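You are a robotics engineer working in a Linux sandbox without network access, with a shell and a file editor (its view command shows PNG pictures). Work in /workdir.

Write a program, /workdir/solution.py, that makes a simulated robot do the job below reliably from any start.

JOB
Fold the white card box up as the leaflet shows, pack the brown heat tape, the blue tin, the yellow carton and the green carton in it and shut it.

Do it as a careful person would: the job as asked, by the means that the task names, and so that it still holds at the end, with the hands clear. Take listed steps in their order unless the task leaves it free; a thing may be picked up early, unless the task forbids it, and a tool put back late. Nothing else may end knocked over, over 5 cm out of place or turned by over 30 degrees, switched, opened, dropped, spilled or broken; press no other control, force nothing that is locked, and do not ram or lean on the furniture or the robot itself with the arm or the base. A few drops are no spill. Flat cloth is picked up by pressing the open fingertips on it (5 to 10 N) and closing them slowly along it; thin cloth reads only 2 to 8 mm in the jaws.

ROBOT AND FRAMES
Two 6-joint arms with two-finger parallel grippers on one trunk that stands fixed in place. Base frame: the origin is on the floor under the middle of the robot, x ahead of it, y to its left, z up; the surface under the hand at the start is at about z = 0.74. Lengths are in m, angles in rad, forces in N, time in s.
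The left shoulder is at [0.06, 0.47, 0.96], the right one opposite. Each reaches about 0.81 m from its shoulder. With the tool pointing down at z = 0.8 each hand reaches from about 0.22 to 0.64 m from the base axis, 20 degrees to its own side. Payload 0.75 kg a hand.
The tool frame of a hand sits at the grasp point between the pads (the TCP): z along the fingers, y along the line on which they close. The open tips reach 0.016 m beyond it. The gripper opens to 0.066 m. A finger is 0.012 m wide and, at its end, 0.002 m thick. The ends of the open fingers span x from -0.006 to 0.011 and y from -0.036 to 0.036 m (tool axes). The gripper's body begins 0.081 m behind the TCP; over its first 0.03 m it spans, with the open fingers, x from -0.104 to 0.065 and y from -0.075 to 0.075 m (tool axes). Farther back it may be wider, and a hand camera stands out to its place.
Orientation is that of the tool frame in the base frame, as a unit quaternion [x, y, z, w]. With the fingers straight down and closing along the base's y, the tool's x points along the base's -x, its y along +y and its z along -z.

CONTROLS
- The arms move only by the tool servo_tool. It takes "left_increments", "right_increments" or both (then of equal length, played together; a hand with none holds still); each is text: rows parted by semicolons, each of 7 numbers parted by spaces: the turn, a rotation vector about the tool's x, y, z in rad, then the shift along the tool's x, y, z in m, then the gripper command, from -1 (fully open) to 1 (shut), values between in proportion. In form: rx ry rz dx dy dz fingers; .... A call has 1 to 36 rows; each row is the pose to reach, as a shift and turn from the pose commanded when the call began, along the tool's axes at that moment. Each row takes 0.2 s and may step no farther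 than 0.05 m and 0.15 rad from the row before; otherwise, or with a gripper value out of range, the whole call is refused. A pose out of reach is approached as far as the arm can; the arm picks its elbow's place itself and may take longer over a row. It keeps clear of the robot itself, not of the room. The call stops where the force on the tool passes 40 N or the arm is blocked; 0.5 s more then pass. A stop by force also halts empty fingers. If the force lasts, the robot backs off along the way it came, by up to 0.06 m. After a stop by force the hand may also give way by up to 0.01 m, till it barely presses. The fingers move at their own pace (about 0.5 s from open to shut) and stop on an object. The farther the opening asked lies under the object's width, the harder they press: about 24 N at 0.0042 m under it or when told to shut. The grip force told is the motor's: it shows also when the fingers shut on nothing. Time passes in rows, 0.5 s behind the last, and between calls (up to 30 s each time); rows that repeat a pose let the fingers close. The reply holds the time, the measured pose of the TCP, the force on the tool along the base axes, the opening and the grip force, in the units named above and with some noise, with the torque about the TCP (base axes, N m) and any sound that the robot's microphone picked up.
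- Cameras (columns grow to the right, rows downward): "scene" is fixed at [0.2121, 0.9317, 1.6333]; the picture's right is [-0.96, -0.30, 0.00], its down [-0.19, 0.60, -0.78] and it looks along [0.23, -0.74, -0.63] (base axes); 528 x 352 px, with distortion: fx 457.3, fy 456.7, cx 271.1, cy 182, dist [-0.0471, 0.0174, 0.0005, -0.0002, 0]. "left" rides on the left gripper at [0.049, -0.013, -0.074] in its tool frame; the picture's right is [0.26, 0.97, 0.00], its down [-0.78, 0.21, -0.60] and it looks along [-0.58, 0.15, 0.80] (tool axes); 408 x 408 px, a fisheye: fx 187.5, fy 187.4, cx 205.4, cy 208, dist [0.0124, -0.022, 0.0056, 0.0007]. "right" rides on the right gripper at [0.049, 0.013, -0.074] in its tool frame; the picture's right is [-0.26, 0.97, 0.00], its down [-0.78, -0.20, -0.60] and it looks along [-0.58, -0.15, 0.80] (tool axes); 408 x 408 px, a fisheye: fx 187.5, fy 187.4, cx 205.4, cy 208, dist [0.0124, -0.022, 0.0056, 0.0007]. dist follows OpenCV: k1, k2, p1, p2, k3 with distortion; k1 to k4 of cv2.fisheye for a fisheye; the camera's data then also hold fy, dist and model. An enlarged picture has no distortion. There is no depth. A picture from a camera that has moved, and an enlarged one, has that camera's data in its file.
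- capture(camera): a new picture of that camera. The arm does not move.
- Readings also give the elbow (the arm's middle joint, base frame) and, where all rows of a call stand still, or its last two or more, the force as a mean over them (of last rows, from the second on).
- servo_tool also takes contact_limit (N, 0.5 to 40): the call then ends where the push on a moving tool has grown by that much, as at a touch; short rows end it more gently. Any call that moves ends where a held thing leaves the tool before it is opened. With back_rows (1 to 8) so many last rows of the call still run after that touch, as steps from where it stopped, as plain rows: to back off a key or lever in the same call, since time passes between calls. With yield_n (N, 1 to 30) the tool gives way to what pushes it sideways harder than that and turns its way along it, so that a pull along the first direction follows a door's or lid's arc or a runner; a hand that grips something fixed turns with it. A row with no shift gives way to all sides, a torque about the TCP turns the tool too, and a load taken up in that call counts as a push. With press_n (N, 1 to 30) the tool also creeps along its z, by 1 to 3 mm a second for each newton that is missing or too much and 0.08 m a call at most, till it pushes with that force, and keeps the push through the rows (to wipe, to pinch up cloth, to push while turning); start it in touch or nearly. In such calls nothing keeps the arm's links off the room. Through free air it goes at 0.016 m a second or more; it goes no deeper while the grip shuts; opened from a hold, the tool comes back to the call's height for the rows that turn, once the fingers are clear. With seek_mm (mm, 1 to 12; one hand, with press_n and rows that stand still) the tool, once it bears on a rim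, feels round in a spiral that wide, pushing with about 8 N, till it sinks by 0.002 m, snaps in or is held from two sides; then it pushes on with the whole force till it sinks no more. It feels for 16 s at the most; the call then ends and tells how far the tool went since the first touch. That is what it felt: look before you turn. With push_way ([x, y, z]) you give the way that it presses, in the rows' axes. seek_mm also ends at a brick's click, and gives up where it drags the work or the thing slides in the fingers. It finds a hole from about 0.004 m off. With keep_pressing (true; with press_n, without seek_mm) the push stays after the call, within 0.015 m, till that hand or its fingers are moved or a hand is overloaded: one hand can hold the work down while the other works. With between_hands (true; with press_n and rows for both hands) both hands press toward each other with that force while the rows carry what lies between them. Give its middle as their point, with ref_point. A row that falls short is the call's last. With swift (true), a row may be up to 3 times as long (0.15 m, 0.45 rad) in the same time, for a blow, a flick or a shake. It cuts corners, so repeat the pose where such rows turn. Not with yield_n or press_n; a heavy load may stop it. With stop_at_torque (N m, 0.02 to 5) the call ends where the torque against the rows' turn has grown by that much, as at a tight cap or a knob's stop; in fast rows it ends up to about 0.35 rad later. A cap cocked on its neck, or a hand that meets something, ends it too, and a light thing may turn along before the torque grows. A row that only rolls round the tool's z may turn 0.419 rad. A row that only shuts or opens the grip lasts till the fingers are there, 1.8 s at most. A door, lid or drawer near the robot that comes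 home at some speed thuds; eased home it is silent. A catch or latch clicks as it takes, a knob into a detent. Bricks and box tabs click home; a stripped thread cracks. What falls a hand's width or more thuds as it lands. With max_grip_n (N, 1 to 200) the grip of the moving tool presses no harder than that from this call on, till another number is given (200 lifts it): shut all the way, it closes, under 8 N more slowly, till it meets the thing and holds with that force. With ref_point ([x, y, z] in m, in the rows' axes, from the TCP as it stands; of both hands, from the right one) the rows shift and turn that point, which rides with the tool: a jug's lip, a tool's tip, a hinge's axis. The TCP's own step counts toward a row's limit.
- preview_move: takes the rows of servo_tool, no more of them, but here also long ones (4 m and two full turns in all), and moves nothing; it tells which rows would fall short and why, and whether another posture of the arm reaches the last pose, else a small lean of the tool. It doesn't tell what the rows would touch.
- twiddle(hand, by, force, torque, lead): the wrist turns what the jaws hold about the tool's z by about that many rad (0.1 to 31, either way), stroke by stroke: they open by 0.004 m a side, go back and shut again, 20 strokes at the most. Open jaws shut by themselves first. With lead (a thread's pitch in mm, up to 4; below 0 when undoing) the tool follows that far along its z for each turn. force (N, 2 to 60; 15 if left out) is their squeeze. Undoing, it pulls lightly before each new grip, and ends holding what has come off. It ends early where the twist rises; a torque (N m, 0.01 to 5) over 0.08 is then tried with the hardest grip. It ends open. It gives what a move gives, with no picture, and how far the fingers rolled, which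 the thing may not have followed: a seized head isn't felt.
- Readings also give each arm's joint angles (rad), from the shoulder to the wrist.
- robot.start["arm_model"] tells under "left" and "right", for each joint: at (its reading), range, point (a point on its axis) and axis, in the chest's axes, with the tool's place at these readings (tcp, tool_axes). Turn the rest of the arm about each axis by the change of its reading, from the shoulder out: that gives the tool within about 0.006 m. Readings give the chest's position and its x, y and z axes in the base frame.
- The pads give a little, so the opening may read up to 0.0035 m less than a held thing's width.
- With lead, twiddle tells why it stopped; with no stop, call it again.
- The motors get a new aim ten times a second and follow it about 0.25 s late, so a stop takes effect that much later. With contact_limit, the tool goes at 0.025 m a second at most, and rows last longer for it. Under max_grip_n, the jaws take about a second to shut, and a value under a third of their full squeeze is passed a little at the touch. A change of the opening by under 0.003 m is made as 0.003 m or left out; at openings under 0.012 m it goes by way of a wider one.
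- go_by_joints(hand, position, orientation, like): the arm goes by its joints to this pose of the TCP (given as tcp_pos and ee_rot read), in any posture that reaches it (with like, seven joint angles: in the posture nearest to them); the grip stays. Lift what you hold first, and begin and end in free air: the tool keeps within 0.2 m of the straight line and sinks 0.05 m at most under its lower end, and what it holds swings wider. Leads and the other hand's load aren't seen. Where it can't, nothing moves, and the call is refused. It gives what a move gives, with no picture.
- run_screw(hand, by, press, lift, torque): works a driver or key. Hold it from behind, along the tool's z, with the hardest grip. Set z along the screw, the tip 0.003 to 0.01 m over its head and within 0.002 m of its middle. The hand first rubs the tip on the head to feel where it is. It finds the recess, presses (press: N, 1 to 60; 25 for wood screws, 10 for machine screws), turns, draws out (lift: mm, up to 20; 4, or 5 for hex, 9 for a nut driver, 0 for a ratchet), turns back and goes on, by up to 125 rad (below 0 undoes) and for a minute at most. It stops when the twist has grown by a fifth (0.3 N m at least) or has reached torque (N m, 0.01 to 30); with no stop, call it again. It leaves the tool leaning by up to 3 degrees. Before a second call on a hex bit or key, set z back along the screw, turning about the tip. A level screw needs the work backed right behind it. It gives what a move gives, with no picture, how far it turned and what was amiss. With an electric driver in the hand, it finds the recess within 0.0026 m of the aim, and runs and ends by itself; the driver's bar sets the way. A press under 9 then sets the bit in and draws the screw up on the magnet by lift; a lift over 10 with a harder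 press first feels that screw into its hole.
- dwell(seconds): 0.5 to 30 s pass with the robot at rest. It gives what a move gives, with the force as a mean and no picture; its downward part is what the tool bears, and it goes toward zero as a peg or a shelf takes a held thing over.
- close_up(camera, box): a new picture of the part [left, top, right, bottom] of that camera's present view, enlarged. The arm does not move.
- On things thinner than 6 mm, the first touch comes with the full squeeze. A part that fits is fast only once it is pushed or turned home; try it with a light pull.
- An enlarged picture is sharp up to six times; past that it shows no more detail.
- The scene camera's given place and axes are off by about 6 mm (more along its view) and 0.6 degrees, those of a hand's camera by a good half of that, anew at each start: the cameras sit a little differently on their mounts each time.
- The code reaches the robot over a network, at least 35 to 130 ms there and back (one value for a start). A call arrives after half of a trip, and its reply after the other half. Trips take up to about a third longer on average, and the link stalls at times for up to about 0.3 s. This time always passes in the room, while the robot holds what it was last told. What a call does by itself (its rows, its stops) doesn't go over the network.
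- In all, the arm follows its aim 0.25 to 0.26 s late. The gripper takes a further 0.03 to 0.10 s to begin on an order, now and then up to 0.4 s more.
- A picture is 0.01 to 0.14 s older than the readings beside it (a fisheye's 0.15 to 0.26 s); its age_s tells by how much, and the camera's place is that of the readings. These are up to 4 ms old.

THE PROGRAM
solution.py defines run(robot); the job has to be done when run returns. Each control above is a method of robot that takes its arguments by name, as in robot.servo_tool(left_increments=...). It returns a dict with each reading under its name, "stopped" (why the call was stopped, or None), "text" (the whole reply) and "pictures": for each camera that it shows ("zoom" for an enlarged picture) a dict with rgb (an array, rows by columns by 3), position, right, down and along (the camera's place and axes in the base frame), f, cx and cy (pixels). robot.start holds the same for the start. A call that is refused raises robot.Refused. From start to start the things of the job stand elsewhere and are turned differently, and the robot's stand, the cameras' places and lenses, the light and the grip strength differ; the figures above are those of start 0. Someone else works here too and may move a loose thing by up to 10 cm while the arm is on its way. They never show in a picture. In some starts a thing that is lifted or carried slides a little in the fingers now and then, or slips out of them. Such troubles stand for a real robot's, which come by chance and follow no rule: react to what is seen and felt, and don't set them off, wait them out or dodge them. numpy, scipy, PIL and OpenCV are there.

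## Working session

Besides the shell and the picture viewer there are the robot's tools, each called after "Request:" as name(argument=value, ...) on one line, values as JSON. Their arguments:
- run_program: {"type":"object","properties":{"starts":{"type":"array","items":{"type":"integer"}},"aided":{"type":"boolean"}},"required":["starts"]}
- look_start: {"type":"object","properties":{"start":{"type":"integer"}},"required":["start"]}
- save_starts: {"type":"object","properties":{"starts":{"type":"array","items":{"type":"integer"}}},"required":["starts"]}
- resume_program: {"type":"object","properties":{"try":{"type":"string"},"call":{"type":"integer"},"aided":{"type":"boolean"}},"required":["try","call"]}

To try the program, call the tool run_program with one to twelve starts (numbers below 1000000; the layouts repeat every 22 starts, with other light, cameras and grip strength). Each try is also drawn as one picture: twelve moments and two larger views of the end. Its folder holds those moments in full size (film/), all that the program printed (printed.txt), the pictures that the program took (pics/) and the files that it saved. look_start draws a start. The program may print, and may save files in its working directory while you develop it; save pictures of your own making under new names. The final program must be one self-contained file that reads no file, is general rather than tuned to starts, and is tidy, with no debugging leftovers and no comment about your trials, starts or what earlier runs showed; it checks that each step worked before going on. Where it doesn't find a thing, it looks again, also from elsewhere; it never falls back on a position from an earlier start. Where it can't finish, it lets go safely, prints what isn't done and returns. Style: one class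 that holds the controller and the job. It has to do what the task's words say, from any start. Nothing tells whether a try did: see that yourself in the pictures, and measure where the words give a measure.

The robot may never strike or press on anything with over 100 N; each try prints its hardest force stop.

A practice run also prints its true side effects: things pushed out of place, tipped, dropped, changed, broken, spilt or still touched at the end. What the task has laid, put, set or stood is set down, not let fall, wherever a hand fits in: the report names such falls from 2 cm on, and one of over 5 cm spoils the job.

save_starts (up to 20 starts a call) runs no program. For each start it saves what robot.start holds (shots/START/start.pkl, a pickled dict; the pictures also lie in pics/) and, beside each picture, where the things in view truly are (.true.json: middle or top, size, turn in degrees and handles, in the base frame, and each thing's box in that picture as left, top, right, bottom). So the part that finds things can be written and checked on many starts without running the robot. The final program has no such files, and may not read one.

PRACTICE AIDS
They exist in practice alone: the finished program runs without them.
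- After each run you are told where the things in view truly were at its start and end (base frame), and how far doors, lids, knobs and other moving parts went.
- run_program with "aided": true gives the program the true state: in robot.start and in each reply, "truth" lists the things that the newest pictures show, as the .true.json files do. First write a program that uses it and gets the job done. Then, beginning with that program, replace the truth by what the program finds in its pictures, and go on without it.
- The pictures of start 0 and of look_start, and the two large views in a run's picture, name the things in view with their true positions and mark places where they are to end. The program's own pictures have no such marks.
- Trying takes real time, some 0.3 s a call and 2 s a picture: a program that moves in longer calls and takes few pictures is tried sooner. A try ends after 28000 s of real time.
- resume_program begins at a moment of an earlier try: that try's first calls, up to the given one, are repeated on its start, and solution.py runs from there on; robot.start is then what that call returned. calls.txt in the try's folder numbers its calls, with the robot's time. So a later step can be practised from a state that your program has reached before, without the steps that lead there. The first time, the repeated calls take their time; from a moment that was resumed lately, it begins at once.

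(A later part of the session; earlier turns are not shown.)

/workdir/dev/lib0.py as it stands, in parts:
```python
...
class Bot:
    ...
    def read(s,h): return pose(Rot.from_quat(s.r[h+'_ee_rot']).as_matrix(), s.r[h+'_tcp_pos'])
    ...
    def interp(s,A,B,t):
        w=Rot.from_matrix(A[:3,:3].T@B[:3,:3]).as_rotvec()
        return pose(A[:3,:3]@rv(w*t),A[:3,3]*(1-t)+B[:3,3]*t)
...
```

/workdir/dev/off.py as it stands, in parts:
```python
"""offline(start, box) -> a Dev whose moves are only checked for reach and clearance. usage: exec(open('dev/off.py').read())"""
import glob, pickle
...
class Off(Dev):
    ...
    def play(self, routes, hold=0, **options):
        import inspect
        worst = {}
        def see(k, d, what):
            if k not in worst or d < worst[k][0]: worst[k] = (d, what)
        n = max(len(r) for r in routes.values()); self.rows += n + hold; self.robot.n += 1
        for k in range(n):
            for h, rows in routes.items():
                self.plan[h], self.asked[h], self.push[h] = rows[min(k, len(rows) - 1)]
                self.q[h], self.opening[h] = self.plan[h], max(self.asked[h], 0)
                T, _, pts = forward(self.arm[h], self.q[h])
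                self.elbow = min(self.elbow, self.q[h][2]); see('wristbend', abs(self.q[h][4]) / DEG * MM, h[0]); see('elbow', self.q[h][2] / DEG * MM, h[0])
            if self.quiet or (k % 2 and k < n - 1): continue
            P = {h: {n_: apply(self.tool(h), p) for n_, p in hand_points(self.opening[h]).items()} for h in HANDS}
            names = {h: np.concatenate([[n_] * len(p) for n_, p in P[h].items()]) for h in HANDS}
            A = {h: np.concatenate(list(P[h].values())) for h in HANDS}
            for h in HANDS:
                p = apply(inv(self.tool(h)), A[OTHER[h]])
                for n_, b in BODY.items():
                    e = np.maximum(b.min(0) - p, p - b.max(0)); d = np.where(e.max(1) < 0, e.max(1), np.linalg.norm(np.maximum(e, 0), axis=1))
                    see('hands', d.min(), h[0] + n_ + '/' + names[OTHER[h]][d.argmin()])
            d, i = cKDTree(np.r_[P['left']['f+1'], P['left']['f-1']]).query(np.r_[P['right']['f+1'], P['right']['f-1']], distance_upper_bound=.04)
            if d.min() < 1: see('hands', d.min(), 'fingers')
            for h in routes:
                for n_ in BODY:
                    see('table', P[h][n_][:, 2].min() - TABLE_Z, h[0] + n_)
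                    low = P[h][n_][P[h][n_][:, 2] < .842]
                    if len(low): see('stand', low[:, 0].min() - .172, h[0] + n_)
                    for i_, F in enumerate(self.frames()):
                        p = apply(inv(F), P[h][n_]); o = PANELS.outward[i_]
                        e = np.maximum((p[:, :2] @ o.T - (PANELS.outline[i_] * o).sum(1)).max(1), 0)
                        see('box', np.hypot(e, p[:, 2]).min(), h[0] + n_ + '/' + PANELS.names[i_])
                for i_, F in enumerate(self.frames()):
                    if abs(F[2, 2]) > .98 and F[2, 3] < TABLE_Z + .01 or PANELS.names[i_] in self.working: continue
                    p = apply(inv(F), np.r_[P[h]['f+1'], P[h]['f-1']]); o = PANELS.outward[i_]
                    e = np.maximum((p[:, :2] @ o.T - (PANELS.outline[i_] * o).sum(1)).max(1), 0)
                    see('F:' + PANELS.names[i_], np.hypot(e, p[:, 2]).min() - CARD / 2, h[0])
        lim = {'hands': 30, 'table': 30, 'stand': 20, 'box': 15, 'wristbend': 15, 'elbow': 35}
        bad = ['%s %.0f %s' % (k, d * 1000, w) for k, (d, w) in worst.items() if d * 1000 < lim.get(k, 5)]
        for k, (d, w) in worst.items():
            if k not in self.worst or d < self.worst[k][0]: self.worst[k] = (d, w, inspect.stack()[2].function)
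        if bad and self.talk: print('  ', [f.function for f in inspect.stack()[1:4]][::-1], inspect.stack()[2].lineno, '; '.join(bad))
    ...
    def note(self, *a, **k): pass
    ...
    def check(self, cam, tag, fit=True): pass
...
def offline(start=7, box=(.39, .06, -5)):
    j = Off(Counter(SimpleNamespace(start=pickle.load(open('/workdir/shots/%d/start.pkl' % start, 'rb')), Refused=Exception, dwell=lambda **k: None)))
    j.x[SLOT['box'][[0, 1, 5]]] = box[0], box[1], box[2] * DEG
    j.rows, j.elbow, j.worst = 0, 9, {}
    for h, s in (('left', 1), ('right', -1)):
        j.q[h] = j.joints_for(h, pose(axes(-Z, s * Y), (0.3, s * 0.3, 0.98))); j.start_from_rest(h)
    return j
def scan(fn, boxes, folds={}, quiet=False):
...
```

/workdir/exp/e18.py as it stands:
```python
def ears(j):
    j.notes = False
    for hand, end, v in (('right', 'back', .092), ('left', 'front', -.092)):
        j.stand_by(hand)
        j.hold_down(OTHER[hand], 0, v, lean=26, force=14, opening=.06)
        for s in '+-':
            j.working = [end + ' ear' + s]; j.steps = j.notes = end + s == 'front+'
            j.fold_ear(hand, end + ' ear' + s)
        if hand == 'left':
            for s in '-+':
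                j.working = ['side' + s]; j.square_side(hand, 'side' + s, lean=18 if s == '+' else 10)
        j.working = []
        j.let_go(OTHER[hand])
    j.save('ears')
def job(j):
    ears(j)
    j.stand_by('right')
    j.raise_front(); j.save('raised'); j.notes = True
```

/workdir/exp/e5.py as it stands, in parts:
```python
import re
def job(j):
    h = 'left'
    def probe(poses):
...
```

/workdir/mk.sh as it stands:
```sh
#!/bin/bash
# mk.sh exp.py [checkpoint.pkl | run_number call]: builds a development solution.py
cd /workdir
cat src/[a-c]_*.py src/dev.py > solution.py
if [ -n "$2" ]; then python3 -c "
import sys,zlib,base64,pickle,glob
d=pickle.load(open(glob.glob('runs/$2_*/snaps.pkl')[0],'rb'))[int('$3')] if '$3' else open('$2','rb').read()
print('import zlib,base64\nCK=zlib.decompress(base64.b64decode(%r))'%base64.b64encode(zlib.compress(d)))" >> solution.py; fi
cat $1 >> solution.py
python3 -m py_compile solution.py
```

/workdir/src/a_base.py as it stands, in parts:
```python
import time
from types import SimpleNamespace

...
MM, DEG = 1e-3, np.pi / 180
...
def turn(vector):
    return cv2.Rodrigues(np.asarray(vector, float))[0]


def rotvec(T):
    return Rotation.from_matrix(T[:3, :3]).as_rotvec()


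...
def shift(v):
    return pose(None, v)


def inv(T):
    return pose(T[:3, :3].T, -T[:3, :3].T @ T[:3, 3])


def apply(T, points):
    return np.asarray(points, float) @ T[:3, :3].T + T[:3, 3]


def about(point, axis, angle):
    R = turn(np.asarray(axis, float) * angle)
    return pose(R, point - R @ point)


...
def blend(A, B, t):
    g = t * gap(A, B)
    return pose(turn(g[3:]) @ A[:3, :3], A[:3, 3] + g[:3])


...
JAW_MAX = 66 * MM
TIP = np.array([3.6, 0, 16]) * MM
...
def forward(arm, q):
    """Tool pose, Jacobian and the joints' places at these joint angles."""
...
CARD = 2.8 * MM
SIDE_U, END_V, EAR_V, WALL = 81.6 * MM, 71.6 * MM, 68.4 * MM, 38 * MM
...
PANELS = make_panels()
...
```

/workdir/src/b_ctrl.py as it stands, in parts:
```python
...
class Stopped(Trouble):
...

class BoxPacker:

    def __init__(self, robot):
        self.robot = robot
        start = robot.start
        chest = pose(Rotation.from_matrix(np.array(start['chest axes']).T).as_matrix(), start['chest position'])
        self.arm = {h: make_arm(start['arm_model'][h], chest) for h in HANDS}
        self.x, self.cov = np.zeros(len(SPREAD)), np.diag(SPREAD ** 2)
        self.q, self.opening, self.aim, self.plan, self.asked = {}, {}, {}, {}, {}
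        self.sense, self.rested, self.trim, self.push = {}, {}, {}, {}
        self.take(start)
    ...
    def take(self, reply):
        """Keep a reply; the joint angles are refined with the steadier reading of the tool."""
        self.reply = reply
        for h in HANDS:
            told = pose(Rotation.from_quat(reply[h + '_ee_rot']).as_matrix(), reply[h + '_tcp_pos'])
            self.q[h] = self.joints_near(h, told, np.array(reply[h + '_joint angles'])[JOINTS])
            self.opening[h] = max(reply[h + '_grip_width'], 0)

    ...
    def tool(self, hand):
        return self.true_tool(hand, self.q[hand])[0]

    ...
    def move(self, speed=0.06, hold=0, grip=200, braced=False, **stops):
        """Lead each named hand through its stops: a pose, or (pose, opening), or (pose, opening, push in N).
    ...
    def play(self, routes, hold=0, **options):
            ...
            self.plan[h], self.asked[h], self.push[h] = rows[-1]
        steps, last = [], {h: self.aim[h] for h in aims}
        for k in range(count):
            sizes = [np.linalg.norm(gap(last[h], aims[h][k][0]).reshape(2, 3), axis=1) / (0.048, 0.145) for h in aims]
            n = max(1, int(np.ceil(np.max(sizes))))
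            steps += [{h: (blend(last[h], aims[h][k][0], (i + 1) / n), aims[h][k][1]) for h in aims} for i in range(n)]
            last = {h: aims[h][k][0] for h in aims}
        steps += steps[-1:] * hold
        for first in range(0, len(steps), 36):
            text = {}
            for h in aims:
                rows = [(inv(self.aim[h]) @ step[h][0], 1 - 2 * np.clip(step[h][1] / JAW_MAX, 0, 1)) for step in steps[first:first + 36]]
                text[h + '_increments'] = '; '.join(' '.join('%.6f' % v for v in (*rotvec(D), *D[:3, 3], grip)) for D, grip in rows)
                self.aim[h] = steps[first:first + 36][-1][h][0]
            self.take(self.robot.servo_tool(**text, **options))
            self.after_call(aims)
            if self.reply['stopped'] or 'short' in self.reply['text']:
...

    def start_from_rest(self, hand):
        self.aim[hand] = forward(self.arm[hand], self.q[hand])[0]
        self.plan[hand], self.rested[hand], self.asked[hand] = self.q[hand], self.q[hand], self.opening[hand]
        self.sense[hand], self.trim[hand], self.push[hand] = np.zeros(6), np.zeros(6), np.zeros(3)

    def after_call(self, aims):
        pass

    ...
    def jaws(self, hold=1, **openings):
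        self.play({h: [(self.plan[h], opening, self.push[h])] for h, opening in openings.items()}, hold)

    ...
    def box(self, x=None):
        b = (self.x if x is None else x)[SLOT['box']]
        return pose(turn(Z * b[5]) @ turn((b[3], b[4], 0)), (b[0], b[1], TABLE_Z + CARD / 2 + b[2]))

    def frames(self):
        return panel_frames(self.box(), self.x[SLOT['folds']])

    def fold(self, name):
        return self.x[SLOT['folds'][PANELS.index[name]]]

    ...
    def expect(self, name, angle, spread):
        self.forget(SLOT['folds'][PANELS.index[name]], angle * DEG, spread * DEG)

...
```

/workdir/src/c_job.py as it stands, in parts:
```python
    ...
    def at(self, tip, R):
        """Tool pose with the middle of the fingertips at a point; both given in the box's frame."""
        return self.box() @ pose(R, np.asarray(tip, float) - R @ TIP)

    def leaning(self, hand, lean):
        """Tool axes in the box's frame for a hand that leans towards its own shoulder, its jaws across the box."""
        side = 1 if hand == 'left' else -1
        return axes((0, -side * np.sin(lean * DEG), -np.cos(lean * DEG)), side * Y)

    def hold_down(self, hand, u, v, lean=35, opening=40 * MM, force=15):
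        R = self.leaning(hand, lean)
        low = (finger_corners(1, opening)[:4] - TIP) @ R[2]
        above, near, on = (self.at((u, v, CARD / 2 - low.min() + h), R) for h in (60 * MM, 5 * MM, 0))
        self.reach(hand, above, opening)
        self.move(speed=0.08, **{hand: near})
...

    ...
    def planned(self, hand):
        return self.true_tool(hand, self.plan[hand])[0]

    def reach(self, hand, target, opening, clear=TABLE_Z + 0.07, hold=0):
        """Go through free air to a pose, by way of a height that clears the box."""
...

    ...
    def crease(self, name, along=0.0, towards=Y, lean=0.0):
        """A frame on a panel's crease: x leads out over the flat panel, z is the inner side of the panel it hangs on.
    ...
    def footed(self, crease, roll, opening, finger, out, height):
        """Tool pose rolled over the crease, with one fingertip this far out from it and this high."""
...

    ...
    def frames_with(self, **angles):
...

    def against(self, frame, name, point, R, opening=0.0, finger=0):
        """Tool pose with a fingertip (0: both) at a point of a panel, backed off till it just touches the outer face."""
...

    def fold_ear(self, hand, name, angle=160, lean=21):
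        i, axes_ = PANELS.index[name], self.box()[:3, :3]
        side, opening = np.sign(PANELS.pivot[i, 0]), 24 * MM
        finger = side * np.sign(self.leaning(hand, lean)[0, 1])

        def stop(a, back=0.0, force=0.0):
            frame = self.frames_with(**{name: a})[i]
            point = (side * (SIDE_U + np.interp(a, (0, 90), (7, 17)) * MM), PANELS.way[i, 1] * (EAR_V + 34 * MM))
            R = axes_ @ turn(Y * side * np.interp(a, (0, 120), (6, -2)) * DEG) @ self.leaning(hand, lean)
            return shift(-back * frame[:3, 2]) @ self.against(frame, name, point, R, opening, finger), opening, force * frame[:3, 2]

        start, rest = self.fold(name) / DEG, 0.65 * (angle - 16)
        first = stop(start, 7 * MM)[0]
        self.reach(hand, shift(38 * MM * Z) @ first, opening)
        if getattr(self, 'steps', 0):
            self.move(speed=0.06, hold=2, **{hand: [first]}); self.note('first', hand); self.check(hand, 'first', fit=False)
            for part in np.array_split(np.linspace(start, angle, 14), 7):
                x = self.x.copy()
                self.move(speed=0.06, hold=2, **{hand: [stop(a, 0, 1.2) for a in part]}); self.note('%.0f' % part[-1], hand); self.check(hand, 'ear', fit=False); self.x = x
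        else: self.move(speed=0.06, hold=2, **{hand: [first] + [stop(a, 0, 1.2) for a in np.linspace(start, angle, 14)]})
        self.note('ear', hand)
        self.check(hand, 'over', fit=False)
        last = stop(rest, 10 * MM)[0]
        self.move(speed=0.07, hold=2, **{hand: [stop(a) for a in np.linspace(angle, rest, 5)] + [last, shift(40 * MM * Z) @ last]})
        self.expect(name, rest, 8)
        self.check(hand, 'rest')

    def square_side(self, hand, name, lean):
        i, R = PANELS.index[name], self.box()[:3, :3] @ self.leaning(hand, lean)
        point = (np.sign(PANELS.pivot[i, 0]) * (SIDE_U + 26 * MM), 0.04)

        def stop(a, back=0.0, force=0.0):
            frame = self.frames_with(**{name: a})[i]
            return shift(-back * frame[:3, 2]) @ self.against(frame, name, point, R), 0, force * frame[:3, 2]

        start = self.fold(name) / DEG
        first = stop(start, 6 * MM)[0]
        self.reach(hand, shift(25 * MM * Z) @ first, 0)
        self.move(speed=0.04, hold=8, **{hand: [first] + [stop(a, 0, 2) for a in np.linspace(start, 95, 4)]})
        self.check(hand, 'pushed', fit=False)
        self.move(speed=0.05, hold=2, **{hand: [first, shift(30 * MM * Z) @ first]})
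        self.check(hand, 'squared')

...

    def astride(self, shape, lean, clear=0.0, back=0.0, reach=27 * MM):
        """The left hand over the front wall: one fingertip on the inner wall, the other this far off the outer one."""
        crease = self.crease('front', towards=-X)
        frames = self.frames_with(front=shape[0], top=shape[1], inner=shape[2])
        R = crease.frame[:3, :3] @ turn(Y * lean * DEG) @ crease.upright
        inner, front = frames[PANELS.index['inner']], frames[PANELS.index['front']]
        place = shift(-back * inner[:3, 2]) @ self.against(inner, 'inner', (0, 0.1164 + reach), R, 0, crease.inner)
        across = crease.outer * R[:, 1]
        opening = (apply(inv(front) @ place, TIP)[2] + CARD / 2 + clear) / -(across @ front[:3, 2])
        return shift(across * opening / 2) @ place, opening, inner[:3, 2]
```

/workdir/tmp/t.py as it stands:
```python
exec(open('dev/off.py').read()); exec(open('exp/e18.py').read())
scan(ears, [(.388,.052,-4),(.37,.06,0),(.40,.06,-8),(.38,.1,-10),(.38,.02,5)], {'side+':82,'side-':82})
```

Request:
resume_program(try="034_start7", call=66, aided=true)

```text
start 7: the program ran to its end; ended at 216 s after 51 calls; force stops 1, the hardest at 40 N; side effects: spares box back is still touched; picture: runs/039_start7/film.png
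truly, at the start (base frame, m): white card box middle [0.401, 0.051, 0.741], turned 175.0 degrees; brown heat tape middle [0.572, 0.182, 0.748], turned -19.0 degrees; white card box inside top [0.401, 0.05, 0.743], turned 175.0 degrees; blue tin middle [0.584, 0.081, 0.748], turned -91.0 degrees; yellow carton middle [0.565, -0.011, 0.748], turned -175.0 degrees; green carton middle [0.591, -0.101, 0.748], turned 74.0 degrees; white card box right lid wing middle [0.295, -0.119, 0.741], turned to 0.0 degrees (shut 90.0, open 0.0); white card box lid middle [0.386, -0.124, 0.741], turned to 0.0 degrees (shut 90.0, open 0.0); white card box lid flap middle [0.379, -0.205, 0.741], turned to 0.0 degrees (shut 90.0, open 0.0); white card box right back ear middle [0.293, -0.03, 0.741], turned to 0.0 degrees (shut 90.0, open 0.0); white card box back wall middle [0.393, -0.039, 0.741], turned to -0.0 degrees (shut 90.0, open 0.0); brass thumb nut middle [0.325, -0.313, 0.773], turned -90.0 degrees; white card box right front ear middle [0.309, 0.151, 0.741], turned to 0.0 degrees (shut 90.0, open 0.0); white card box left lid wing middle [0.476, -0.135, 0.741], turned to 0.0 degrees (shut 90.0, open 0.0); white card box wall top middle [0.411, 0.164, 0.741], turned to 0.0 degrees (shut 90.0, open 0.0); white card box front wall middle [0.409, 0.142, 0.741], turned to -0.0 degrees (shut 90.0, open 0.0)
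truly, at the end (base frame, m): white card box middle [0.386, 0.052, 0.741], turned 177.0 degrees; brown heat tape middle [0.572, 0.182, 0.748], turned -19.0 degrees; white card box inside top [0.386, 0.05, 0.743], turned 177.0 degrees; blue tin middle [0.584, 0.081, 0.748], turned -91.0 degrees; yellow carton middle [0.565, -0.011, 0.748], turned -175.0 degrees; green carton middle [0.591, -0.101, 0.748], turned 74.0 degrees; white card box back wall middle [0.38, -0.039, 0.741], turned to -0.0 degrees (shut 90.0, open 0.0); white card box left side middle [0.484, 0.046, 0.75], turned to 25.5 degrees (shut 90.0, open 0.0); white card box left front ear middle [0.49, 0.137, 0.749], turned to -0.9 degrees (shut 90.0, open 0.0); white card box right back ear middle [0.319, -0.014, 0.763], turned to 87.1 degrees (shut 90.0, open 0.0); white card box lid middle [0.375, -0.124, 0.742], turned to 0.5 degrees (shut 90.0, open 0.0); white card box left back ear middle [0.47, -0.024, 0.769], turned to 83.6 degrees (shut 90.0, open 0.0); white card box left lid wing middle [0.466, -0.132, 0.742], turned to 0.1 degrees (shut 90.0, open 0.0); white card box right lid wing middle [0.284, -0.121, 0.742], turned to 0.0 degrees (shut 90.0, open 0.0); white card box right side middle [0.302, 0.057, 0.76], turned to 81.7 degrees (shut 90.0, open 0.0); white card box front wall middle [0.391, 0.142, 0.742], turned to 0.0 degrees (shut 90.0, open 0.0)
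truly, parts that move: white card box right lid wing turns from 90 (shut) to 0 (open) degrees: 0 at the start, 0 to 0 on the way, 0 at the end; white card box lid turns from 90 (shut) to 0 (open) degrees: 0 at the start, 0 to 0.5 on the way, 0.5 at the end; white card box lid flap turns from 90 (shut) to 0 (open) degrees: 0 at the start, 0 to 0 on the way, 0 at the end; white card box right back ear turns from 90 (shut) to 0 (open) degrees: 0 at the start, -1 to 165.1 on the way, 87.1 at the end; white card box back wall turns from 90 (shut) to 0 (open) degrees: -0 at the start, -0.6 to 0.1 on the way, -0 at the end; white card box right front ear turns from 90 (shut) to 0 (open) degrees: 0 at the start, -1 to 164.5 on the way, 86.4 at the end; white card box left lid wing turns from 90 (shut) to 0 (open) degrees: 0 at the start, 0 to 0.1 on the way, 0.1 at the end; white card box wall top turns from 90 (shut) to 0 (open) degrees: 0 at the start, 0 to 0.5 on the way, 0.5 at the end
#73 over 388 52 -4 | side+ 76 | back ear+ 159
#75 rest 388 52 -4 fit 0.71 | side+ 75 | back ear+ 84
#78 over 388 52 -4 | side- 76 | back ear- 165
#80 rest 387 52 -4 fit 0.75 | back ear- 87
   #88 first l w 24.8/3N miss [13.1 -1.2 14.6] F [ 3.3  0.1 10.7]
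#89 first 387 52 -4 | side+ 40 | front ear+ -4
   #90 11 l w 24.1/0N miss [ 6.6 -0.6  8.6] F [11.8 -3.5 -1.8]
#91 ear 387 52 -4 | side+ 0 | front ear+ -0
   #92 36 l w 23.8/0N miss [-4.6 -8.2  2.2] F [10.9 -4.9 -5.5]
#93 ear 387 52 -4 | side+ 25
   #94 61 l w 23.8/0N miss [-3.9 -8.3  2.3] F [ 7.9 -3.5 -5.0]
#95 ear 387 52 -4
   #96 85 l w 23.8/0N miss [-3.8 -8.1  1.6] F [ 3.1 -2.5 -5.1]
#97 ear 387 52 -4
   #98 110 l w 23.8/0N miss [-2.8 -5.6  0.9] F [-8.6  6.3  2.2]
#99 ear 387 52 -4
   #100 135 l w 23.8/0N miss [-1.1 -2.2  0.8] F [-9.4  6.9  1.5]
#101 ear 387 52 -4
   #102 160 l w 23.8/0N miss [0.3 0.6 0.4] F [-9.7  7.5  3.4]
#103 ear 387 52 -4
   #103 ear l w 23.8/0N miss [0.3 0.6 0.4] F [-9.7  7.5  3.4]
#104 over 387 52 -4
#106 rest 386 53 -3 fit 0.85
#109 over 386 53 -3 | front ear+ ~-2 | front ear- 164
#111 rest 385 53 -3 fit 0.90 | front ear- 86
#114 pushed 385 53 -3 | side- 92
#116 squared 385 51 -3 fit 0.80 | side- 82
n.py", line 500, in travel
    self.play(routes, hold, max_grip_n=200)
    ~~~~~~~~~^^^^^^^^^^^^^^^^^^^^^^^^^^^^^^
  File "solution.py", line 465, in play
    raise Stopped(self.reply['stopped'] or 'a move fell short')
<run_path>.Stopped: stopped in row 12 (left hand): the force on the tool passed its limit at 40 N (the readings are from after the stop); the commanded pose is now the measured one

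CHECKPOINT end call 117
```

```bash
cd /workdir; python3 - <<'EOF'
s=open('src/c_job.py').read()
a=s.index("    def fold_ear("); b=s.index("    def square_side(")
s=s[:a]+'''    def fold_ear(self, hand, name, angle=160, lean=18):
        i, axes_ = PANELS.index[name], self.box()[:3, :3]
        side, opening = np.sign(PANELS.pivot[i, 0]), 28 * MM
        finger = side * np.sign(self.leaning(hand, lean)[0, 1])

        def stop(a, back=0.0, force=0.0, up=0.0):
            frame = self.frames_with(**{name: a})[i]
            point = (side * (SIDE_U + np.interp(a, (0, 90), (8, 15)) * MM), PANELS.way[i, 1] * (EAR_V + 34 * MM))
            R = axes_ @ turn(Y * side * np.interp(a, (0, 120), (5, 0)) * DEG) @ self.leaning(hand, lean)
            place = self.against(frame, name, point, R, opening, finger)
            return shift(frame[:3, :3] @ (side * up, 0, -back)) @ place, opening, force * frame[:3, 2]

        start, rest = self.fold(name) / DEG, 0.65 * (angle - 16)
        self.reach(hand, stop(start, 11 * MM, up=40 * MM)[0], opening)
        self.move(speed=0.06, hold=2, **{hand: [stop(start, 10 * MM)] + [stop(a, 0, 1.2) for a in np.linspace(start, angle, 14)]})
        self.note('ear', hand)
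        self.check(hand, 'over', fit=False)
        self.move(speed=0.07, hold=2, **{hand: [stop(a) for a in np.linspace(angle, rest, 5)] + [stop(rest, 12 * MM), stop(rest, 12 * MM, up=40 * MM)]})
        self.expect(name, rest, 8)
        self.check(hand, 'rest')

'''+s[b:]
s=s.replace("""        first = stop(start, 6 * MM)[0]
        self.reach(hand, shift(25 * MM * Z) @ first, 0)""","""        first = stop(start, 10 * MM)[0]
        self.reach(hand, shift(25 * MM * Z) @ first, 0)""")
open('src/c_job.py','w').write(s)
s=open('dev/off.py').read()
s=s.replace("""            for h, rows in routes.items():
                self.plan[h]""","""            was = {h: apply(self.tool(h), TIP) for h in routes}
            for h, rows in routes.items():
                self.plan[h]""")
s=s.replace("if self.quiet or (k % 2 and k < n - 1): continue","if self.quiet: continue")
s=s.replace("or PANELS.names[i_] in self.working: continue","or (PANELS.names[i_] in self.working and not down): continue")
s=s.replace("""                for i_, F in enumerate(self.frames()):
                    if abs""","""                d = apply(self.tool(h), TIP) - was[h]; down = d[2] < -.8 * np.linalg.norm(d) and not self.push[h].any()
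                for i_, F in enumerate(self.frames()):
                    if abs""")
s=s.replace("lim.get(k, 5)","lim.get(k, 6)")
s=s.replace("""(0.3, s * 0.3, 0.98)""","""(0.3, s * 0.4, 0.98)""")
open('dev/off.py','w').write(s)
EOF
sed -i "s/; j.steps = j.notes = end + s == 'front+'//" exp/e18.py; sed -i "s/'side+':82,'side-':82/'side+':75,'side-':75/" tmp/t.py; python3 tmp/t.py; ./mk.sh exp/e18.py runs/034_start7/ck_sides.pkl
```

```text
(0.388, 0.052, -4) ok wristbend 19 l@fold_ear; hands 3 ldummy/dummy@reach
(0.37, 0.06, 0) ok wristbend 15 l@fold_ear; hands 3 ldummy/dummy@reach
(0.4, 0.06, -8) ok wristbend 23 l@fold_ear; hands 4 ldummy/dummy@reach
(0.38, 0.1, -10) ok wristbend 21 l@fold_ear; elbow 43 r@fold_ear; hands 5 rdummy/dummy@reach; stand 16 rrail@fold_ear
(0.38, 0.02, 5) ok wristbend 17 l@fold_ear; hands 2 ldummy/dummy@reach
```

Request:
resume_program(try="034_start7", call=66, aided=true)

```text
start 7: the program ran to its end; ended at 259 s after 59 calls; force stops 0; side effects: spares box is still touched; picture: runs/040_start7/film.png
truly, at the start (base frame, m): white card box middle [0.401, 0.051, 0.741], turned 175.0 degrees; brown heat tape middle [0.572, 0.182, 0.748], turned -19.0 degrees; white card box inside top [0.401, 0.05, 0.743], turned 175.0 degrees; blue tin middle [0.584, 0.081, 0.748], turned -91.0 degrees; yellow carton middle [0.565, -0.011, 0.748], turned -175.0 degrees; green carton middle [0.591, -0.101, 0.748], turned 74.0 degrees; white card box right lid wing middle [0.295, -0.119, 0.741], turned to 0.0 degrees (shut 90.0, open 0.0); white card box lid middle [0.386, -0.124, 0.741], turned to 0.0 degrees (shut 90.0, open 0.0); white card box lid flap middle [0.379, -0.205, 0.741], turned to 0.0 degrees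 (shut 90.0, open 0.0); white card box right back ear middle [0.293, -0.03, 0.741], turned to 0.0 degrees (shut 90.0, open 0.0); white card box back wall middle [0.393, -0.039, 0.741], turned to -0.0 degrees (shut 90.0, open 0.0); brass thumb nut middle [0.325, -0.313, 0.773], turned -90.0 degrees; white card box right front ear middle [0.309, 0.151, 0.741], turned to 0.0 degrees (shut 90.0, open 0.0); white card box left lid wing middle [0.476, -0.135, 0.741], turned to 0.0 degrees (shut 90.0, open 0.0); white card box wall top middle [0.411, 0.164, 0.741], turned to 0.0 degrees (shut 90.0, open 0.0); white card box front wall middle [0.409, 0.142, 0.741], turned to -0.0 degrees (shut 90.0, open 0.0)
truly, at the end (base frame, m): white card box middle [0.387, 0.047, 0.741], turned 176.0 degrees; brown heat tape middle [0.572, 0.182, 0.748], turned -19.0 degrees; white card box inside top [0.387, 0.045, 0.743], turned 176.0 degrees; blue tin middle [0.584, 0.081, 0.748], turned -91.0 degrees; yellow carton middle [0.565, -0.011, 0.748], turned -175.0 degrees; green carton middle [0.591, -0.101, 0.748], turned 74.0 degrees; white card box back wall middle [0.381, -0.043, 0.741], turned to 0.2 degrees (shut 90.0, open 0.0); white card box inner wall middle [0.395, 0.158, 0.791], turned to 12.4 degrees (shut 90.0, open 0.0); white card box right back ear middle [0.32, -0.018, 0.763], turned to 86.7 degrees (shut 90.0, open 0.0); white card box left back ear middle [0.444, -0.028, 0.763], turned to 83.2 degrees (shut 90.0, open 0.0); white card box wall top middle [0.394, 0.147, 0.772], turned to 3.7 degrees (shut 90.0, open 0.0); white card box front wall middle [0.393, 0.132, 0.755], turned to 46.1 degrees (shut 90.0, open 0.0); white card box right side middle [0.303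, 0.053, 0.76], turned to 81.5 degrees (shut 90.0, open 0.0); white card box left side middle [0.47, 0.041, 0.761], turned to 83.6 degrees (shut 90.0, open 0.0); white card box left front ear middle [0.452, 0.113, 0.763], turned to 86.3 degrees (shut 90.0, open 0.0); white card box right front ear middle [0.331, 0.121, 0.764], turned to 86.2 degrees (shut 90.0, open 0.0)
truly, parts that move: white card box right lid wing turns from 90 (shut) to 0 (open) degrees: 0 at the start, 0 to 0 on the way, 0 at the end; white card box lid turns from 90 (shut) to 0 (open) degrees: 0 at the start, -0.1 to 0.4 on the way, 0.2 at the end; white card box lid flap turns from 90 (shut) to 0 (open) degrees: 0 at the start, 0 to 0 on the way, 0 at the end; white card box right back ear turns from 90 (shut) to 0 (open) degrees: 0 at the start, -1 to 164.6 on the way, 86.7 at the end; white card box back wall turns from 90 (shut) to 0 (open) degrees: -0 at the start, -0.4 to 0.5 on the way, 0.2 at the end; white card box right front ear turns from 90 (shut) to 0 (open) degrees: 0 at the start, -1 to 163 on the way, 86.2 at the end; white card box left lid wing turns from 90 (shut) to 0 (open) degrees: 0 at the start, 0 to 0.1 on the way, 0.1 at the end; white card box wall top turns from 90 (shut) to 0 (open) degrees: 0 at the start, 0 to 16 on the way, 3.7 at the end
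#73 over 388 52 -4 | side+ 75 | back ear+ 158
#75 rest 388 52 -4 fit 0.67 | side+ 74 | back ear+ 83
#78 over 388 52 -4 | side- 76 | back ear- 165
#80 rest 388 52 -4 fit 0.76 | side- 74 | back ear- 87
#89 over 388 52 -4 | side+ 77 | front ear+ 164
#91 rest 388 52 -4 fit 0.77 | front ear+ 86 | front ear- ~1
#94 over 388 52 -4 | side- 76 | front ear+ ~88 | front ear- 163
#96 rest 387 52 -4 fit 0.81 | front ear- 86
#99 pushed 387 52 -4 | side- 92
#101 squared 388 51 -3 fit 0.73 | side- 82
#104 pushed 388 51 -3 (T 385 51 -3 tilt 1) | side+ 92 | front ear+ 86
#106 squared 386 50 -3 fit 0.53 | side+ 84
CHECKPOINT ears call 108
#116 levered 386 47 -4 fit 0.87 | top 2 | inner 10
#123 over 386 47 -4 | front 91 | top 14 | inner 26 | front ear+ 92 | front ear- 92
#125 rest 386 46 -4 fit 0.68 | front 46 | top 4 | inner 12 | front ear+ 86 | front ear- 86
CHECKPOINT raised call 125
CHECKPOINT end call 125
```

```bash
cd /workdir; python3 - <<'EOF'
s=open('src/c_job.py').read()
s=s.replace("def astride(self, shape, lean, clear=0.0, back=0.0, reach=27 * MM):","def astride(self, shape, lean, opening=None, back=0.0, force=0.0, reach=27 * MM):")
s=s.replace("""        opening = (apply(inv(front) @ place, TIP)[2] + CARD / 2 + clear) / -(across @ front[:3, 2])
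        return shift(across * opening / 2) @ place, opening, inner[:3, 2]
""","""        if opening is None:
            opening = (apply(inv(front) @ place, TIP)[2] + CARD / 2) / -(across @ front[:3, 2])
        return shift(across * opening / 2) @ place, opening, force * inner[:3, 2]
""")
open('src/c_job.py','w').write(s)
EOF
cat > exp/e19.py <<'EOF'
def job(j):
    j.working = ['front', 'top', 'inner']
    start = [j.fold(n) / DEG for n in ('front', 'top', 'inner')]
    first = j.astride(start, 28, .048, 10 * MM)
    j.move(speed=0.08, left=[(shift(20 * MM * Z) @ first[0], first[1]), first])
    path = [j.astride(a, 28, .048, 0, 2) for a in np.linspace(start, (87, 14, 30), 6)]
    path += [j.astride(a, 28, .048, 0, 5) for a in np.linspace((87, 14, 30), (88, 18, 95), 6)[1:]]
    j.move(speed=0.05, hold=1, braced=True, left=path)
    j.note('down', 'left'); j.check('left', 'down', fit=False)
    for a, lean in (((89, 18, 97), 28), ((90, 22, 108), 24), ((90, 30, 118), 16), ((90, 50, 116), 8), ((90, 75, 100), 2), ((90, 90, 90), 0)):
        T, w, f = j.astride(a, lean)
        j.move(speed=0.03, hold=2, left=[(T, w - 3 * MM, -4 * Z)])
        j.note(a, 'left', w); j.check('left', 'pinch', fit=False)
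    j.play({'left': [(j.plan['left'], 0, -4 * Z)]}, hold=2)
    j.note('shut', 'left'); j.check('left', 'shut', fit=False)
    j.jaws(left=30 * MM)
    j.move(speed=0.06, hold=2, left=shift(50 * MM * Z) @ j.planned('left'))
    j.check('left', 'rest')
EOF
cat > tmp/t.py <<'EOF'
exec(open('dev/off.py').read()); exec(open('exp/e19.py').read())
def f(j):
    j.reach('left', j.at((0,.16,.08), j.leaning('left',0) @ turn(Z*np.pi/2)), .04); j.hold_down('right', 0, -0.05, lean=40, opening=25 * MM); j.worst={}
    c=j.crease('front', towards=-X); j.reach('left', j.footed(c,-10,.04,c.outer,.07,.08), .04); j.worst={}
    job(j)
scan(f, [(.388,.052,-4),(.37,.06,0),(.40,.06,-8)], {'side+':82,'side-':82,'front':46,'top':4,'inner':12,'front ear+':86,'front ear-':86,'back ear+':86,'back ear-':86})
j=offline()
for a, lean in (((89, 18, 97), 28), ((90, 22, 108), 24), ((90, 30, 118), 16), ((90, 50, 116), 8), ((90, 75, 100), 2), ((90, 90, 90), 0)):
    T,w,_=j.astride(a,lean); print(a, w*1000, apply(inv(j.box())@T, [TIP+w/2*Y, TIP-w/2*Y]).ravel()*1000)
EOF
python3 tmp/t.py; ./mk.sh exp/e19.py 040 125
```

```text
(0.388, 0.052, -4) ok hands 24 lrail/dummy@job; table 29 rcam@job
(0.37, 0.06, 0) ok hands 24 lrail/dummy@job; table 29 rcam@job
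(0.4, 0.06, -8) ok wristbend 23 r@job; hands 24 lrail/dummy@job; table 29 rcam@job
(89, 18, 97) 32.02264955885626 [-0.0 73.3 19.8 -0.0 45.1 34.8]
(90, 22, 108) 27.905526299090464 [ 0.0 73.0 16.7  0.0 47.5 28.0]
(90, 30, 118) 21.06095307288163 [ 0.0 73.0 15.9  0.0 52.8 21.7]
(90, 50, 116) 14.56454410895327 [-0.0 73.0 14.5 -0.0 58.6 16.5]
(90, 75, 100) 11.626663316802704 [ 0.0 73.0 12.7  0.0 61.4 13.1]
(90, 90, 90) 9.500000000000023 [ 0.0 73.0 11.1  0.0 63.5 11.1]
```

Request:
resume_program(try="040_start7", call=125, aided=true)

```text
start 7: the program ran to its end; ended at 268 s after 4 calls; force stops 0; side effects: spares box is still touched; spares box front is still touched; spares box inner is still touched; picture: runs/041_start7/film.png
truly, at the start (base frame, m): white card box middle [0.401, 0.051, 0.741], turned 175.0 degrees; brown heat tape middle [0.572, 0.182, 0.748], turned -19.0 degrees; white card box inside top [0.401, 0.05, 0.743], turned 175.0 degrees; blue tin middle [0.584, 0.081, 0.748], turned -91.0 degrees; yellow carton middle [0.565, -0.011, 0.748], turned -175.0 degrees; green carton middle [0.591, -0.101, 0.748], turned 74.0 degrees; white card box right lid wing middle [0.295, -0.119, 0.741], turned to 0.0 degrees (shut 90.0, open 0.0); white card box lid middle [0.386, -0.124, 0.741], turned to 0.0 degrees (shut 90.0, open 0.0); white card box lid flap middle [0.379, -0.205, 0.741], turned to 0.0 degrees (shut 90.0, open 0.0); white card box right back ear middle [0.293, -0.03, 0.741], turned to 0.0 degrees (shut 90.0, open 0.0); white card box back wall middle [0.393, -0.039, 0.741], turned to -0.0 degrees (shut 90.0, open 0.0); brass thumb nut middle [0.325, -0.313, 0.773], turned -90.0 degrees; white card box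 right front ear middle [0.309, 0.151, 0.741], turned to 0.0 degrees (shut 90.0, open 0.0); white card box left lid wing middle [0.476, -0.135, 0.741], turned to 0.0 degrees (shut 90.0, open 0.0); white card box wall top middle [0.411, 0.164, 0.741], turned to 0.0 degrees (shut 90.0, open 0.0); white card box front wall middle [0.409, 0.142, 0.741], turned to -0.0 degrees (shut 90.0, open 0.0)
truly, at the end (base frame, m): white card box middle [0.387, 0.047, 0.741], turned 176.0 degrees; brown heat tape middle [0.572, 0.182, 0.748], turned -19.0 degrees; white card box inside top [0.387, 0.045, 0.743], turned 176.0 degrees; blue tin middle [0.584, 0.081, 0.748], turned -91.0 degrees; yellow carton middle [0.565, -0.011, 0.748], turned -175.0 degrees; green carton middle [0.591, -0.101, 0.748], turned 74.0 degrees; white card box wall top middle [0.392, 0.118, 0.782], turned to 54.4 degrees (shut 90.0, open 0.0); white card box inner wall middle [0.391, 0.099, 0.775], turned to 66.7 degrees (shut 90.0, open 0.0); white card box front wall middle [0.392, 0.12, 0.761], turned to 86.9 degrees (shut 90.0, open 0.0); white card box back wall middle [0.381, -0.043, 0.742], turned to 0.2 degrees (shut 90.0, open 0.0); white card box right back ear middle [0.321, -0.018, 0.763], turned to 86.7 degrees (shut 90.0, open 0.0); white card box left front ear middle [0.452, 0.111, 0.763], turned to 89.0 degrees (shut 90.0, open 0.0); white card box right front ear middle [0.332, 0.119, 0.763], turned to 89.4 degrees (shut 90.0, open 0.0); white card box left back ear middle [0.444, -0.028, 0.762], turned to 83.2 degrees (shut 90.0, open 0.0); white card box right side middle [0.304, 0.053, 0.761], turned to 83.7 degrees (shut 90.0, open 0.0); white card box left side middle [0.47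, 0.041, 0.761], turned to 84.0 degrees (shut 90.0, open 0.0)
truly, parts that move: white card box right lid wing turns from 90 (shut) to 0 (open) degrees: 0 at the start, 0 to 0 on the way, 0 at the end; white card box lid turns from 90 (shut) to 0 (open) degrees: 0 at the start, -0.1 to 0.4 on the way, 0.2 at the end; white card box lid flap turns from 90 (shut) to 0 (open) degrees: 0 at the start, 0 to 0 on the way, 0 at the end; white card box right back ear turns from 90 (shut) to 0 (open) degrees: 0 at the start, -1 to 164.6 on the way, 86.7 at the end; white card box back wall turns from 90 (shut) to 0 (open) degrees: -0 at the start, -0.4 to 0.5 on the way, 0.2 at the end; white card box right front ear turns from 90 (shut) to 0 (open) degrees: 0 at the start, -1 to 163 on the way, 89.4 at the end; white card box left lid wing turns from 90 (shut) to 0 (open) degrees: 0 at the start, 0 to 0.1 on the way, 0.1 at the end; white card box wall top turns from 90 (shut) to 0 (open) degrees: 0 at the start, 0 to 61.5 on the way, 54.4 at the end
   #127 down l w 47.9/3N miss [-3.1 -0.0 -1.6] F [ 2.8 -5.4  7.1]
#128 down 386 46 -4 | front 83 | top 62 | inner 50 | front ear+ 88 | front ear- 88
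^^^^^^^^^^^^^^^^^^^^^^^^^^^^^^^^^^^^^^^^^^
  File "solution.py", line 431, in move
    self.play(routes, hold, max_grip_n=grip)
    ~~~~~~~~~^^^^^^^^^^^^^^^^^^^^^^^^^^^^^^^
  File "solution.py", line 465, in play
    raise Stopped(self.reply['stopped'] or 'a move fell short')
<run_path>.Stopped: stopped in row 4 (left hand): the held thing left the tool; the commanded pose is now the measured one

CHECKPOINT end call 129
```

```bash
cd /workdir; python3 - <<'EOF'
s=open('src/b_ctrl.py').read()
a=s.index("        for first in range(0, len(steps), 36):"); b=s.index("    def start_from_rest(")
s=s[:a]+'''        while steps:
            text, part = {}, steps[:36]
            for h in aims:
                rows = [(inv(self.aim[h]) @ step[h][0], 1 - 2 * np.clip(step[h][1] / JAW_MAX, 0, 1)) for step in part]
                text[h + '_increments'] = '; '.join(' '.join('%.6f' % v for v in (*rotvec(D), *D[:3, 3], grip)) for D, grip in rows)
                self.aim[h] = part[-1][h][0]
            self.take(self.robot.servo_tool(**text, **options))
            self.after_call(aims)
            why, steps = self.reply['stopped'], steps[36:]
            if why and 'left the tool' in why and not self.carrying:
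                print('   resumed', why)
                for h in aims:
                    self.aim[h] = forward(self.arm[h], self.q[h])[0]
                rest = part[int(re.search(r'row (\\d+)', why)[1]) - 1:]
                steps = [{h: (blend(self.aim[h], rest[0][h][0], t), rest[0][h][1]) for h in aims} for t in (1 / 3, 2 / 3)] + rest + steps
            elif why or 'short' in self.reply['text']:
                for h in aims:
                    self.start_from_rest(h)
                raise Stopped(why or 'a move fell short')

'''+s[b:]
s=s.replace("class BoxPacker:\n","class BoxPacker:\n    carrying = False\n")
open('src/b_ctrl.py','w').write(s)
s=open('src/a_base.py').read()
s=s.replace("import time\n","import re\nimport time\n")
open('src/a_base.py','w').write(s)
s=open('exp/e19.py').read()
s=s.replace("(88, 18, 95), 6)","(88, 58, 56), 6)")
s=s.replace("(((89, 18, 97), 28), ((90, 22, 108), 24), ((90, 30, 118), 16), ((90, 50, 116), 8), ((90, 75, 100), 2), ((90, 90, 90), 0))","(((89, 60, 60), 28), ((90, 68, 68), 20), ((90, 76, 76), 12), ((90, 84, 84), 5), ((90, 90, 90), 0))")
open('exp/e19.py','w').write(s)
EOF
./mk.sh exp/e19.py 040 125
```

```text
(no output)
```

Request:
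resume_program(try="040_start7", call=125, aided=true)

```text
start 7: the program ran to its end; ended at 285 s after 20 calls; force stops 0; side effects: spares box is still touched; spares box front is still touched; spares box inner is still touched; picture: runs/042_start7/film.png
truly, at the start (base frame, m): white card box middle [0.401, 0.051, 0.741], turned 175.0 degrees; brown heat tape middle [0.572, 0.182, 0.748], turned -19.0 degrees; white card box inside top [0.401, 0.05, 0.743], turned 175.0 degrees; blue tin middle [0.584, 0.081, 0.748], turned -91.0 degrees; yellow carton middle [0.565, -0.011, 0.748], turned -175.0 degrees; green carton middle [0.591, -0.101, 0.748], turned 74.0 degrees; white card box right lid wing middle [0.295, -0.119, 0.741], turned to 0.0 degrees (shut 90.0, open 0.0); white card box lid middle [0.386, -0.124, 0.741], turned to 0.0 degrees (shut 90.0, open 0.0); white card box lid flap middle [0.379, -0.205, 0.741], turned to 0.0 degrees (shut 90.0, open 0.0); white card box right back ear middle [0.293, -0.03, 0.741], turned to 0.0 degrees (shut 90.0, open 0.0); white card box back wall middle [0.393, -0.039, 0.741], turned to -0.0 degrees (shut 90.0, open 0.0); brass thumb nut middle [0.325, -0.313, 0.773], turned -90.0 degrees; white card box right front ear middle [0.309, 0.151, 0.741], turned to 0.0 degrees (shut 90.0, open 0.0); white card box left lid wing middle [0.476, -0.135, 0.741], turned to 0.0 degrees (shut 90.0, open 0.0); white card box wall top middle [0.411, 0.164, 0.741], turned to 0.0 degrees (shut 90.0, open 0.0); white card box front wall middle [0.409, 0.142, 0.741], turned to -0.0 degrees (shut 90.0, open 0.0)
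truly, at the end (base frame, m): white card box middle [0.385, 0.063, 0.769], turned 176.0 degrees; brown heat tape middle [0.572, 0.182, 0.748], turned -19.0 degrees; white card box inside top [0.385, 0.06, 0.769], turned 176.0 degrees; blue tin middle [0.584, 0.081, 0.748], turned -91.0 degrees; yellow carton middle [0.565, -0.011, 0.748], turned -175.0 degrees; green carton middle [0.591, -0.101, 0.748], turned 74.0 degrees; white card box inner wall middle [0.388, 0.11, 0.823], turned to 96.7 degrees (shut 90.0, open 0.0); white card box front wall middle [0.39, 0.13, 0.81], turned to 74.8 degrees (shut 90.0, open 0.0); white card box wall top middle [0.389, 0.127, 0.831], turned to 28.1 degrees (shut 90.0, open 0.0); white card box back wall middle [0.38, -0.024, 0.744], turned to 10.5 degrees (shut 90.0, open 0.0); white card box right back ear middle [0.32, -0.006, 0.766], turned to 86.5 degrees (shut 90.0, open 0.0); white card box left front ear middle [0.448, 0.118, 0.809], turned to 87.6 degrees (shut 90.0, open 0.0); white card box left back ear middle [0.441, -0.015, 0.766], turned to 83.0 degrees (shut 90.0, open 0.0); white card box right side middle [0.303, 0.062, 0.787], turned to 87.0 degrees (shut 90.0, open 0.0); white card box left side middle [0.467, 0.051, 0.787], turned to 87.0 degrees (shut 90.0, open 0.0); white card box lid middle [0.374, -0.11, 0.742], turned to 7.2 degrees (shut 90.0, open 0.0)
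truly, parts that move: white card box right lid wing turns from 90 (shut) to 0 (open) degrees: 0 at the start, 0 to 0 on the way, 0 at the end; white card box lid turns from 90 (shut) to 0 (open) degrees: 0 at the start, 0 to 7.2 on the way, 7.2 at the end; white card box lid flap turns from 90 (shut) to 0 (open) degrees: 0 at the start, 0 to 0 on the way, 0 at the end; white card box right back ear turns from 90 (shut) to 0 (open) degrees: 0 at the start, 0 to 86.7 on the way, 86.5 at the end; white card box back wall turns from 90 (shut) to 0 (open) degrees: -0 at the start, -0.2 to 10.5 on the way, 10.5 at the end; white card box right front ear turns from 90 (shut) to 0 (open) degrees: 0 at the start, 0 to 91.9 on the way, 87.6 at the end; white card box left lid wing turns from 90 (shut) to 0 (open) degrees: 0 at the start, 0 to 0 on the way, 0 at the end; white card box wall top turns from 90 (shut) to 0 (open) degrees: 0 at the start, 0 to 61.3 on the way, 28.1 at the end
   #127 down l w 47.4/2N miss [-2.8  1.7 -1.6] F [-0.4 -3.0  7.0]
#128 down 386 46 -4 | front 87 | top 60 | inner 55 | side- 83 | front ear+ 92 | front ear- 92
   #129 (89, 60, 60) l w 32.4(35.1)/4N miss [-2.3  2.0 -2.8] F [-7.5  6.3  8.2]
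#130 pinch 386 46 -4 | inner 67
   resumed stopped in row 6 (left hand): the held thing left the tool; the commanded pose is now the measured one
   #132 (90, 68, 68) l w 26.0(29.1)/3N miss [-0.6  1.8 -1.3] F [-0.1  2.5  6.1]
#133 pinch 386 46 -4 | inner 83 | side- 85 | front ear+ 89 | front ear- 89
   #134 (90, 76, 76) l w 19.6(22.3)/4N miss [-0.6  1.3 -0.6] F [-6.4  7.9  5.8]
#135 pinch 386 46 -4 | inner 97 | side+ 86
   resumed stopped in row 6 (left hand): the held thing left the tool; the commanded pose is now the measured one
   #137 (90, 84, 84) l w 12.7(15.1)/4N miss [-0.4  0.8 -1.1] F [ 3.3 -1.4  6.0]
#138 pinch 386 46 -4 | front 90 | inner 111 | side+ 87 | side- 87
   #139 (90, 90, 90) l w 8.3(9.5)/21N miss [-1.6  0.1 -0.8] F [-6.4  6.4  4.0]
#140 pinch 386 46 -4 | inner 118
   #141 shut l w 8.3/21N miss [-1.6  0.2 -0.8] F [-6.2  5.5  3.3]
#142 shut 386 46 -4
#145 rest 384 61 -3 (T 385 63 -4 tilt 18) fit 0.13 | front 75 | top 28 | inner 97 | back 10 | front ear+ 88 | front ear- 88
CHECKPOINT end call 145
```

```bash
cd /workdir
cat > exp/e20.py <<'EOF'
def job(j):
    for lean, f in ((0, 12), (0, 22), (-5, 22), (-10, 22), (-16, 22)):
        T, w, _ = j.astride((90,90,90), 0)
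        c = apply(T, TIP); ax = j.box()[:3, 0]
        j.move(speed=0.03, hold=4, left=[(about(c, ax, -lean * DEG) @ T, 0, -f * Z)])
        j.note((lean, f), 'left', w); j.check('left', 'pinch', fit=False)
    j.note('holder', 'right')
EOF
./mk.sh exp/e20.py 042 142
```

```text
(no output)
```

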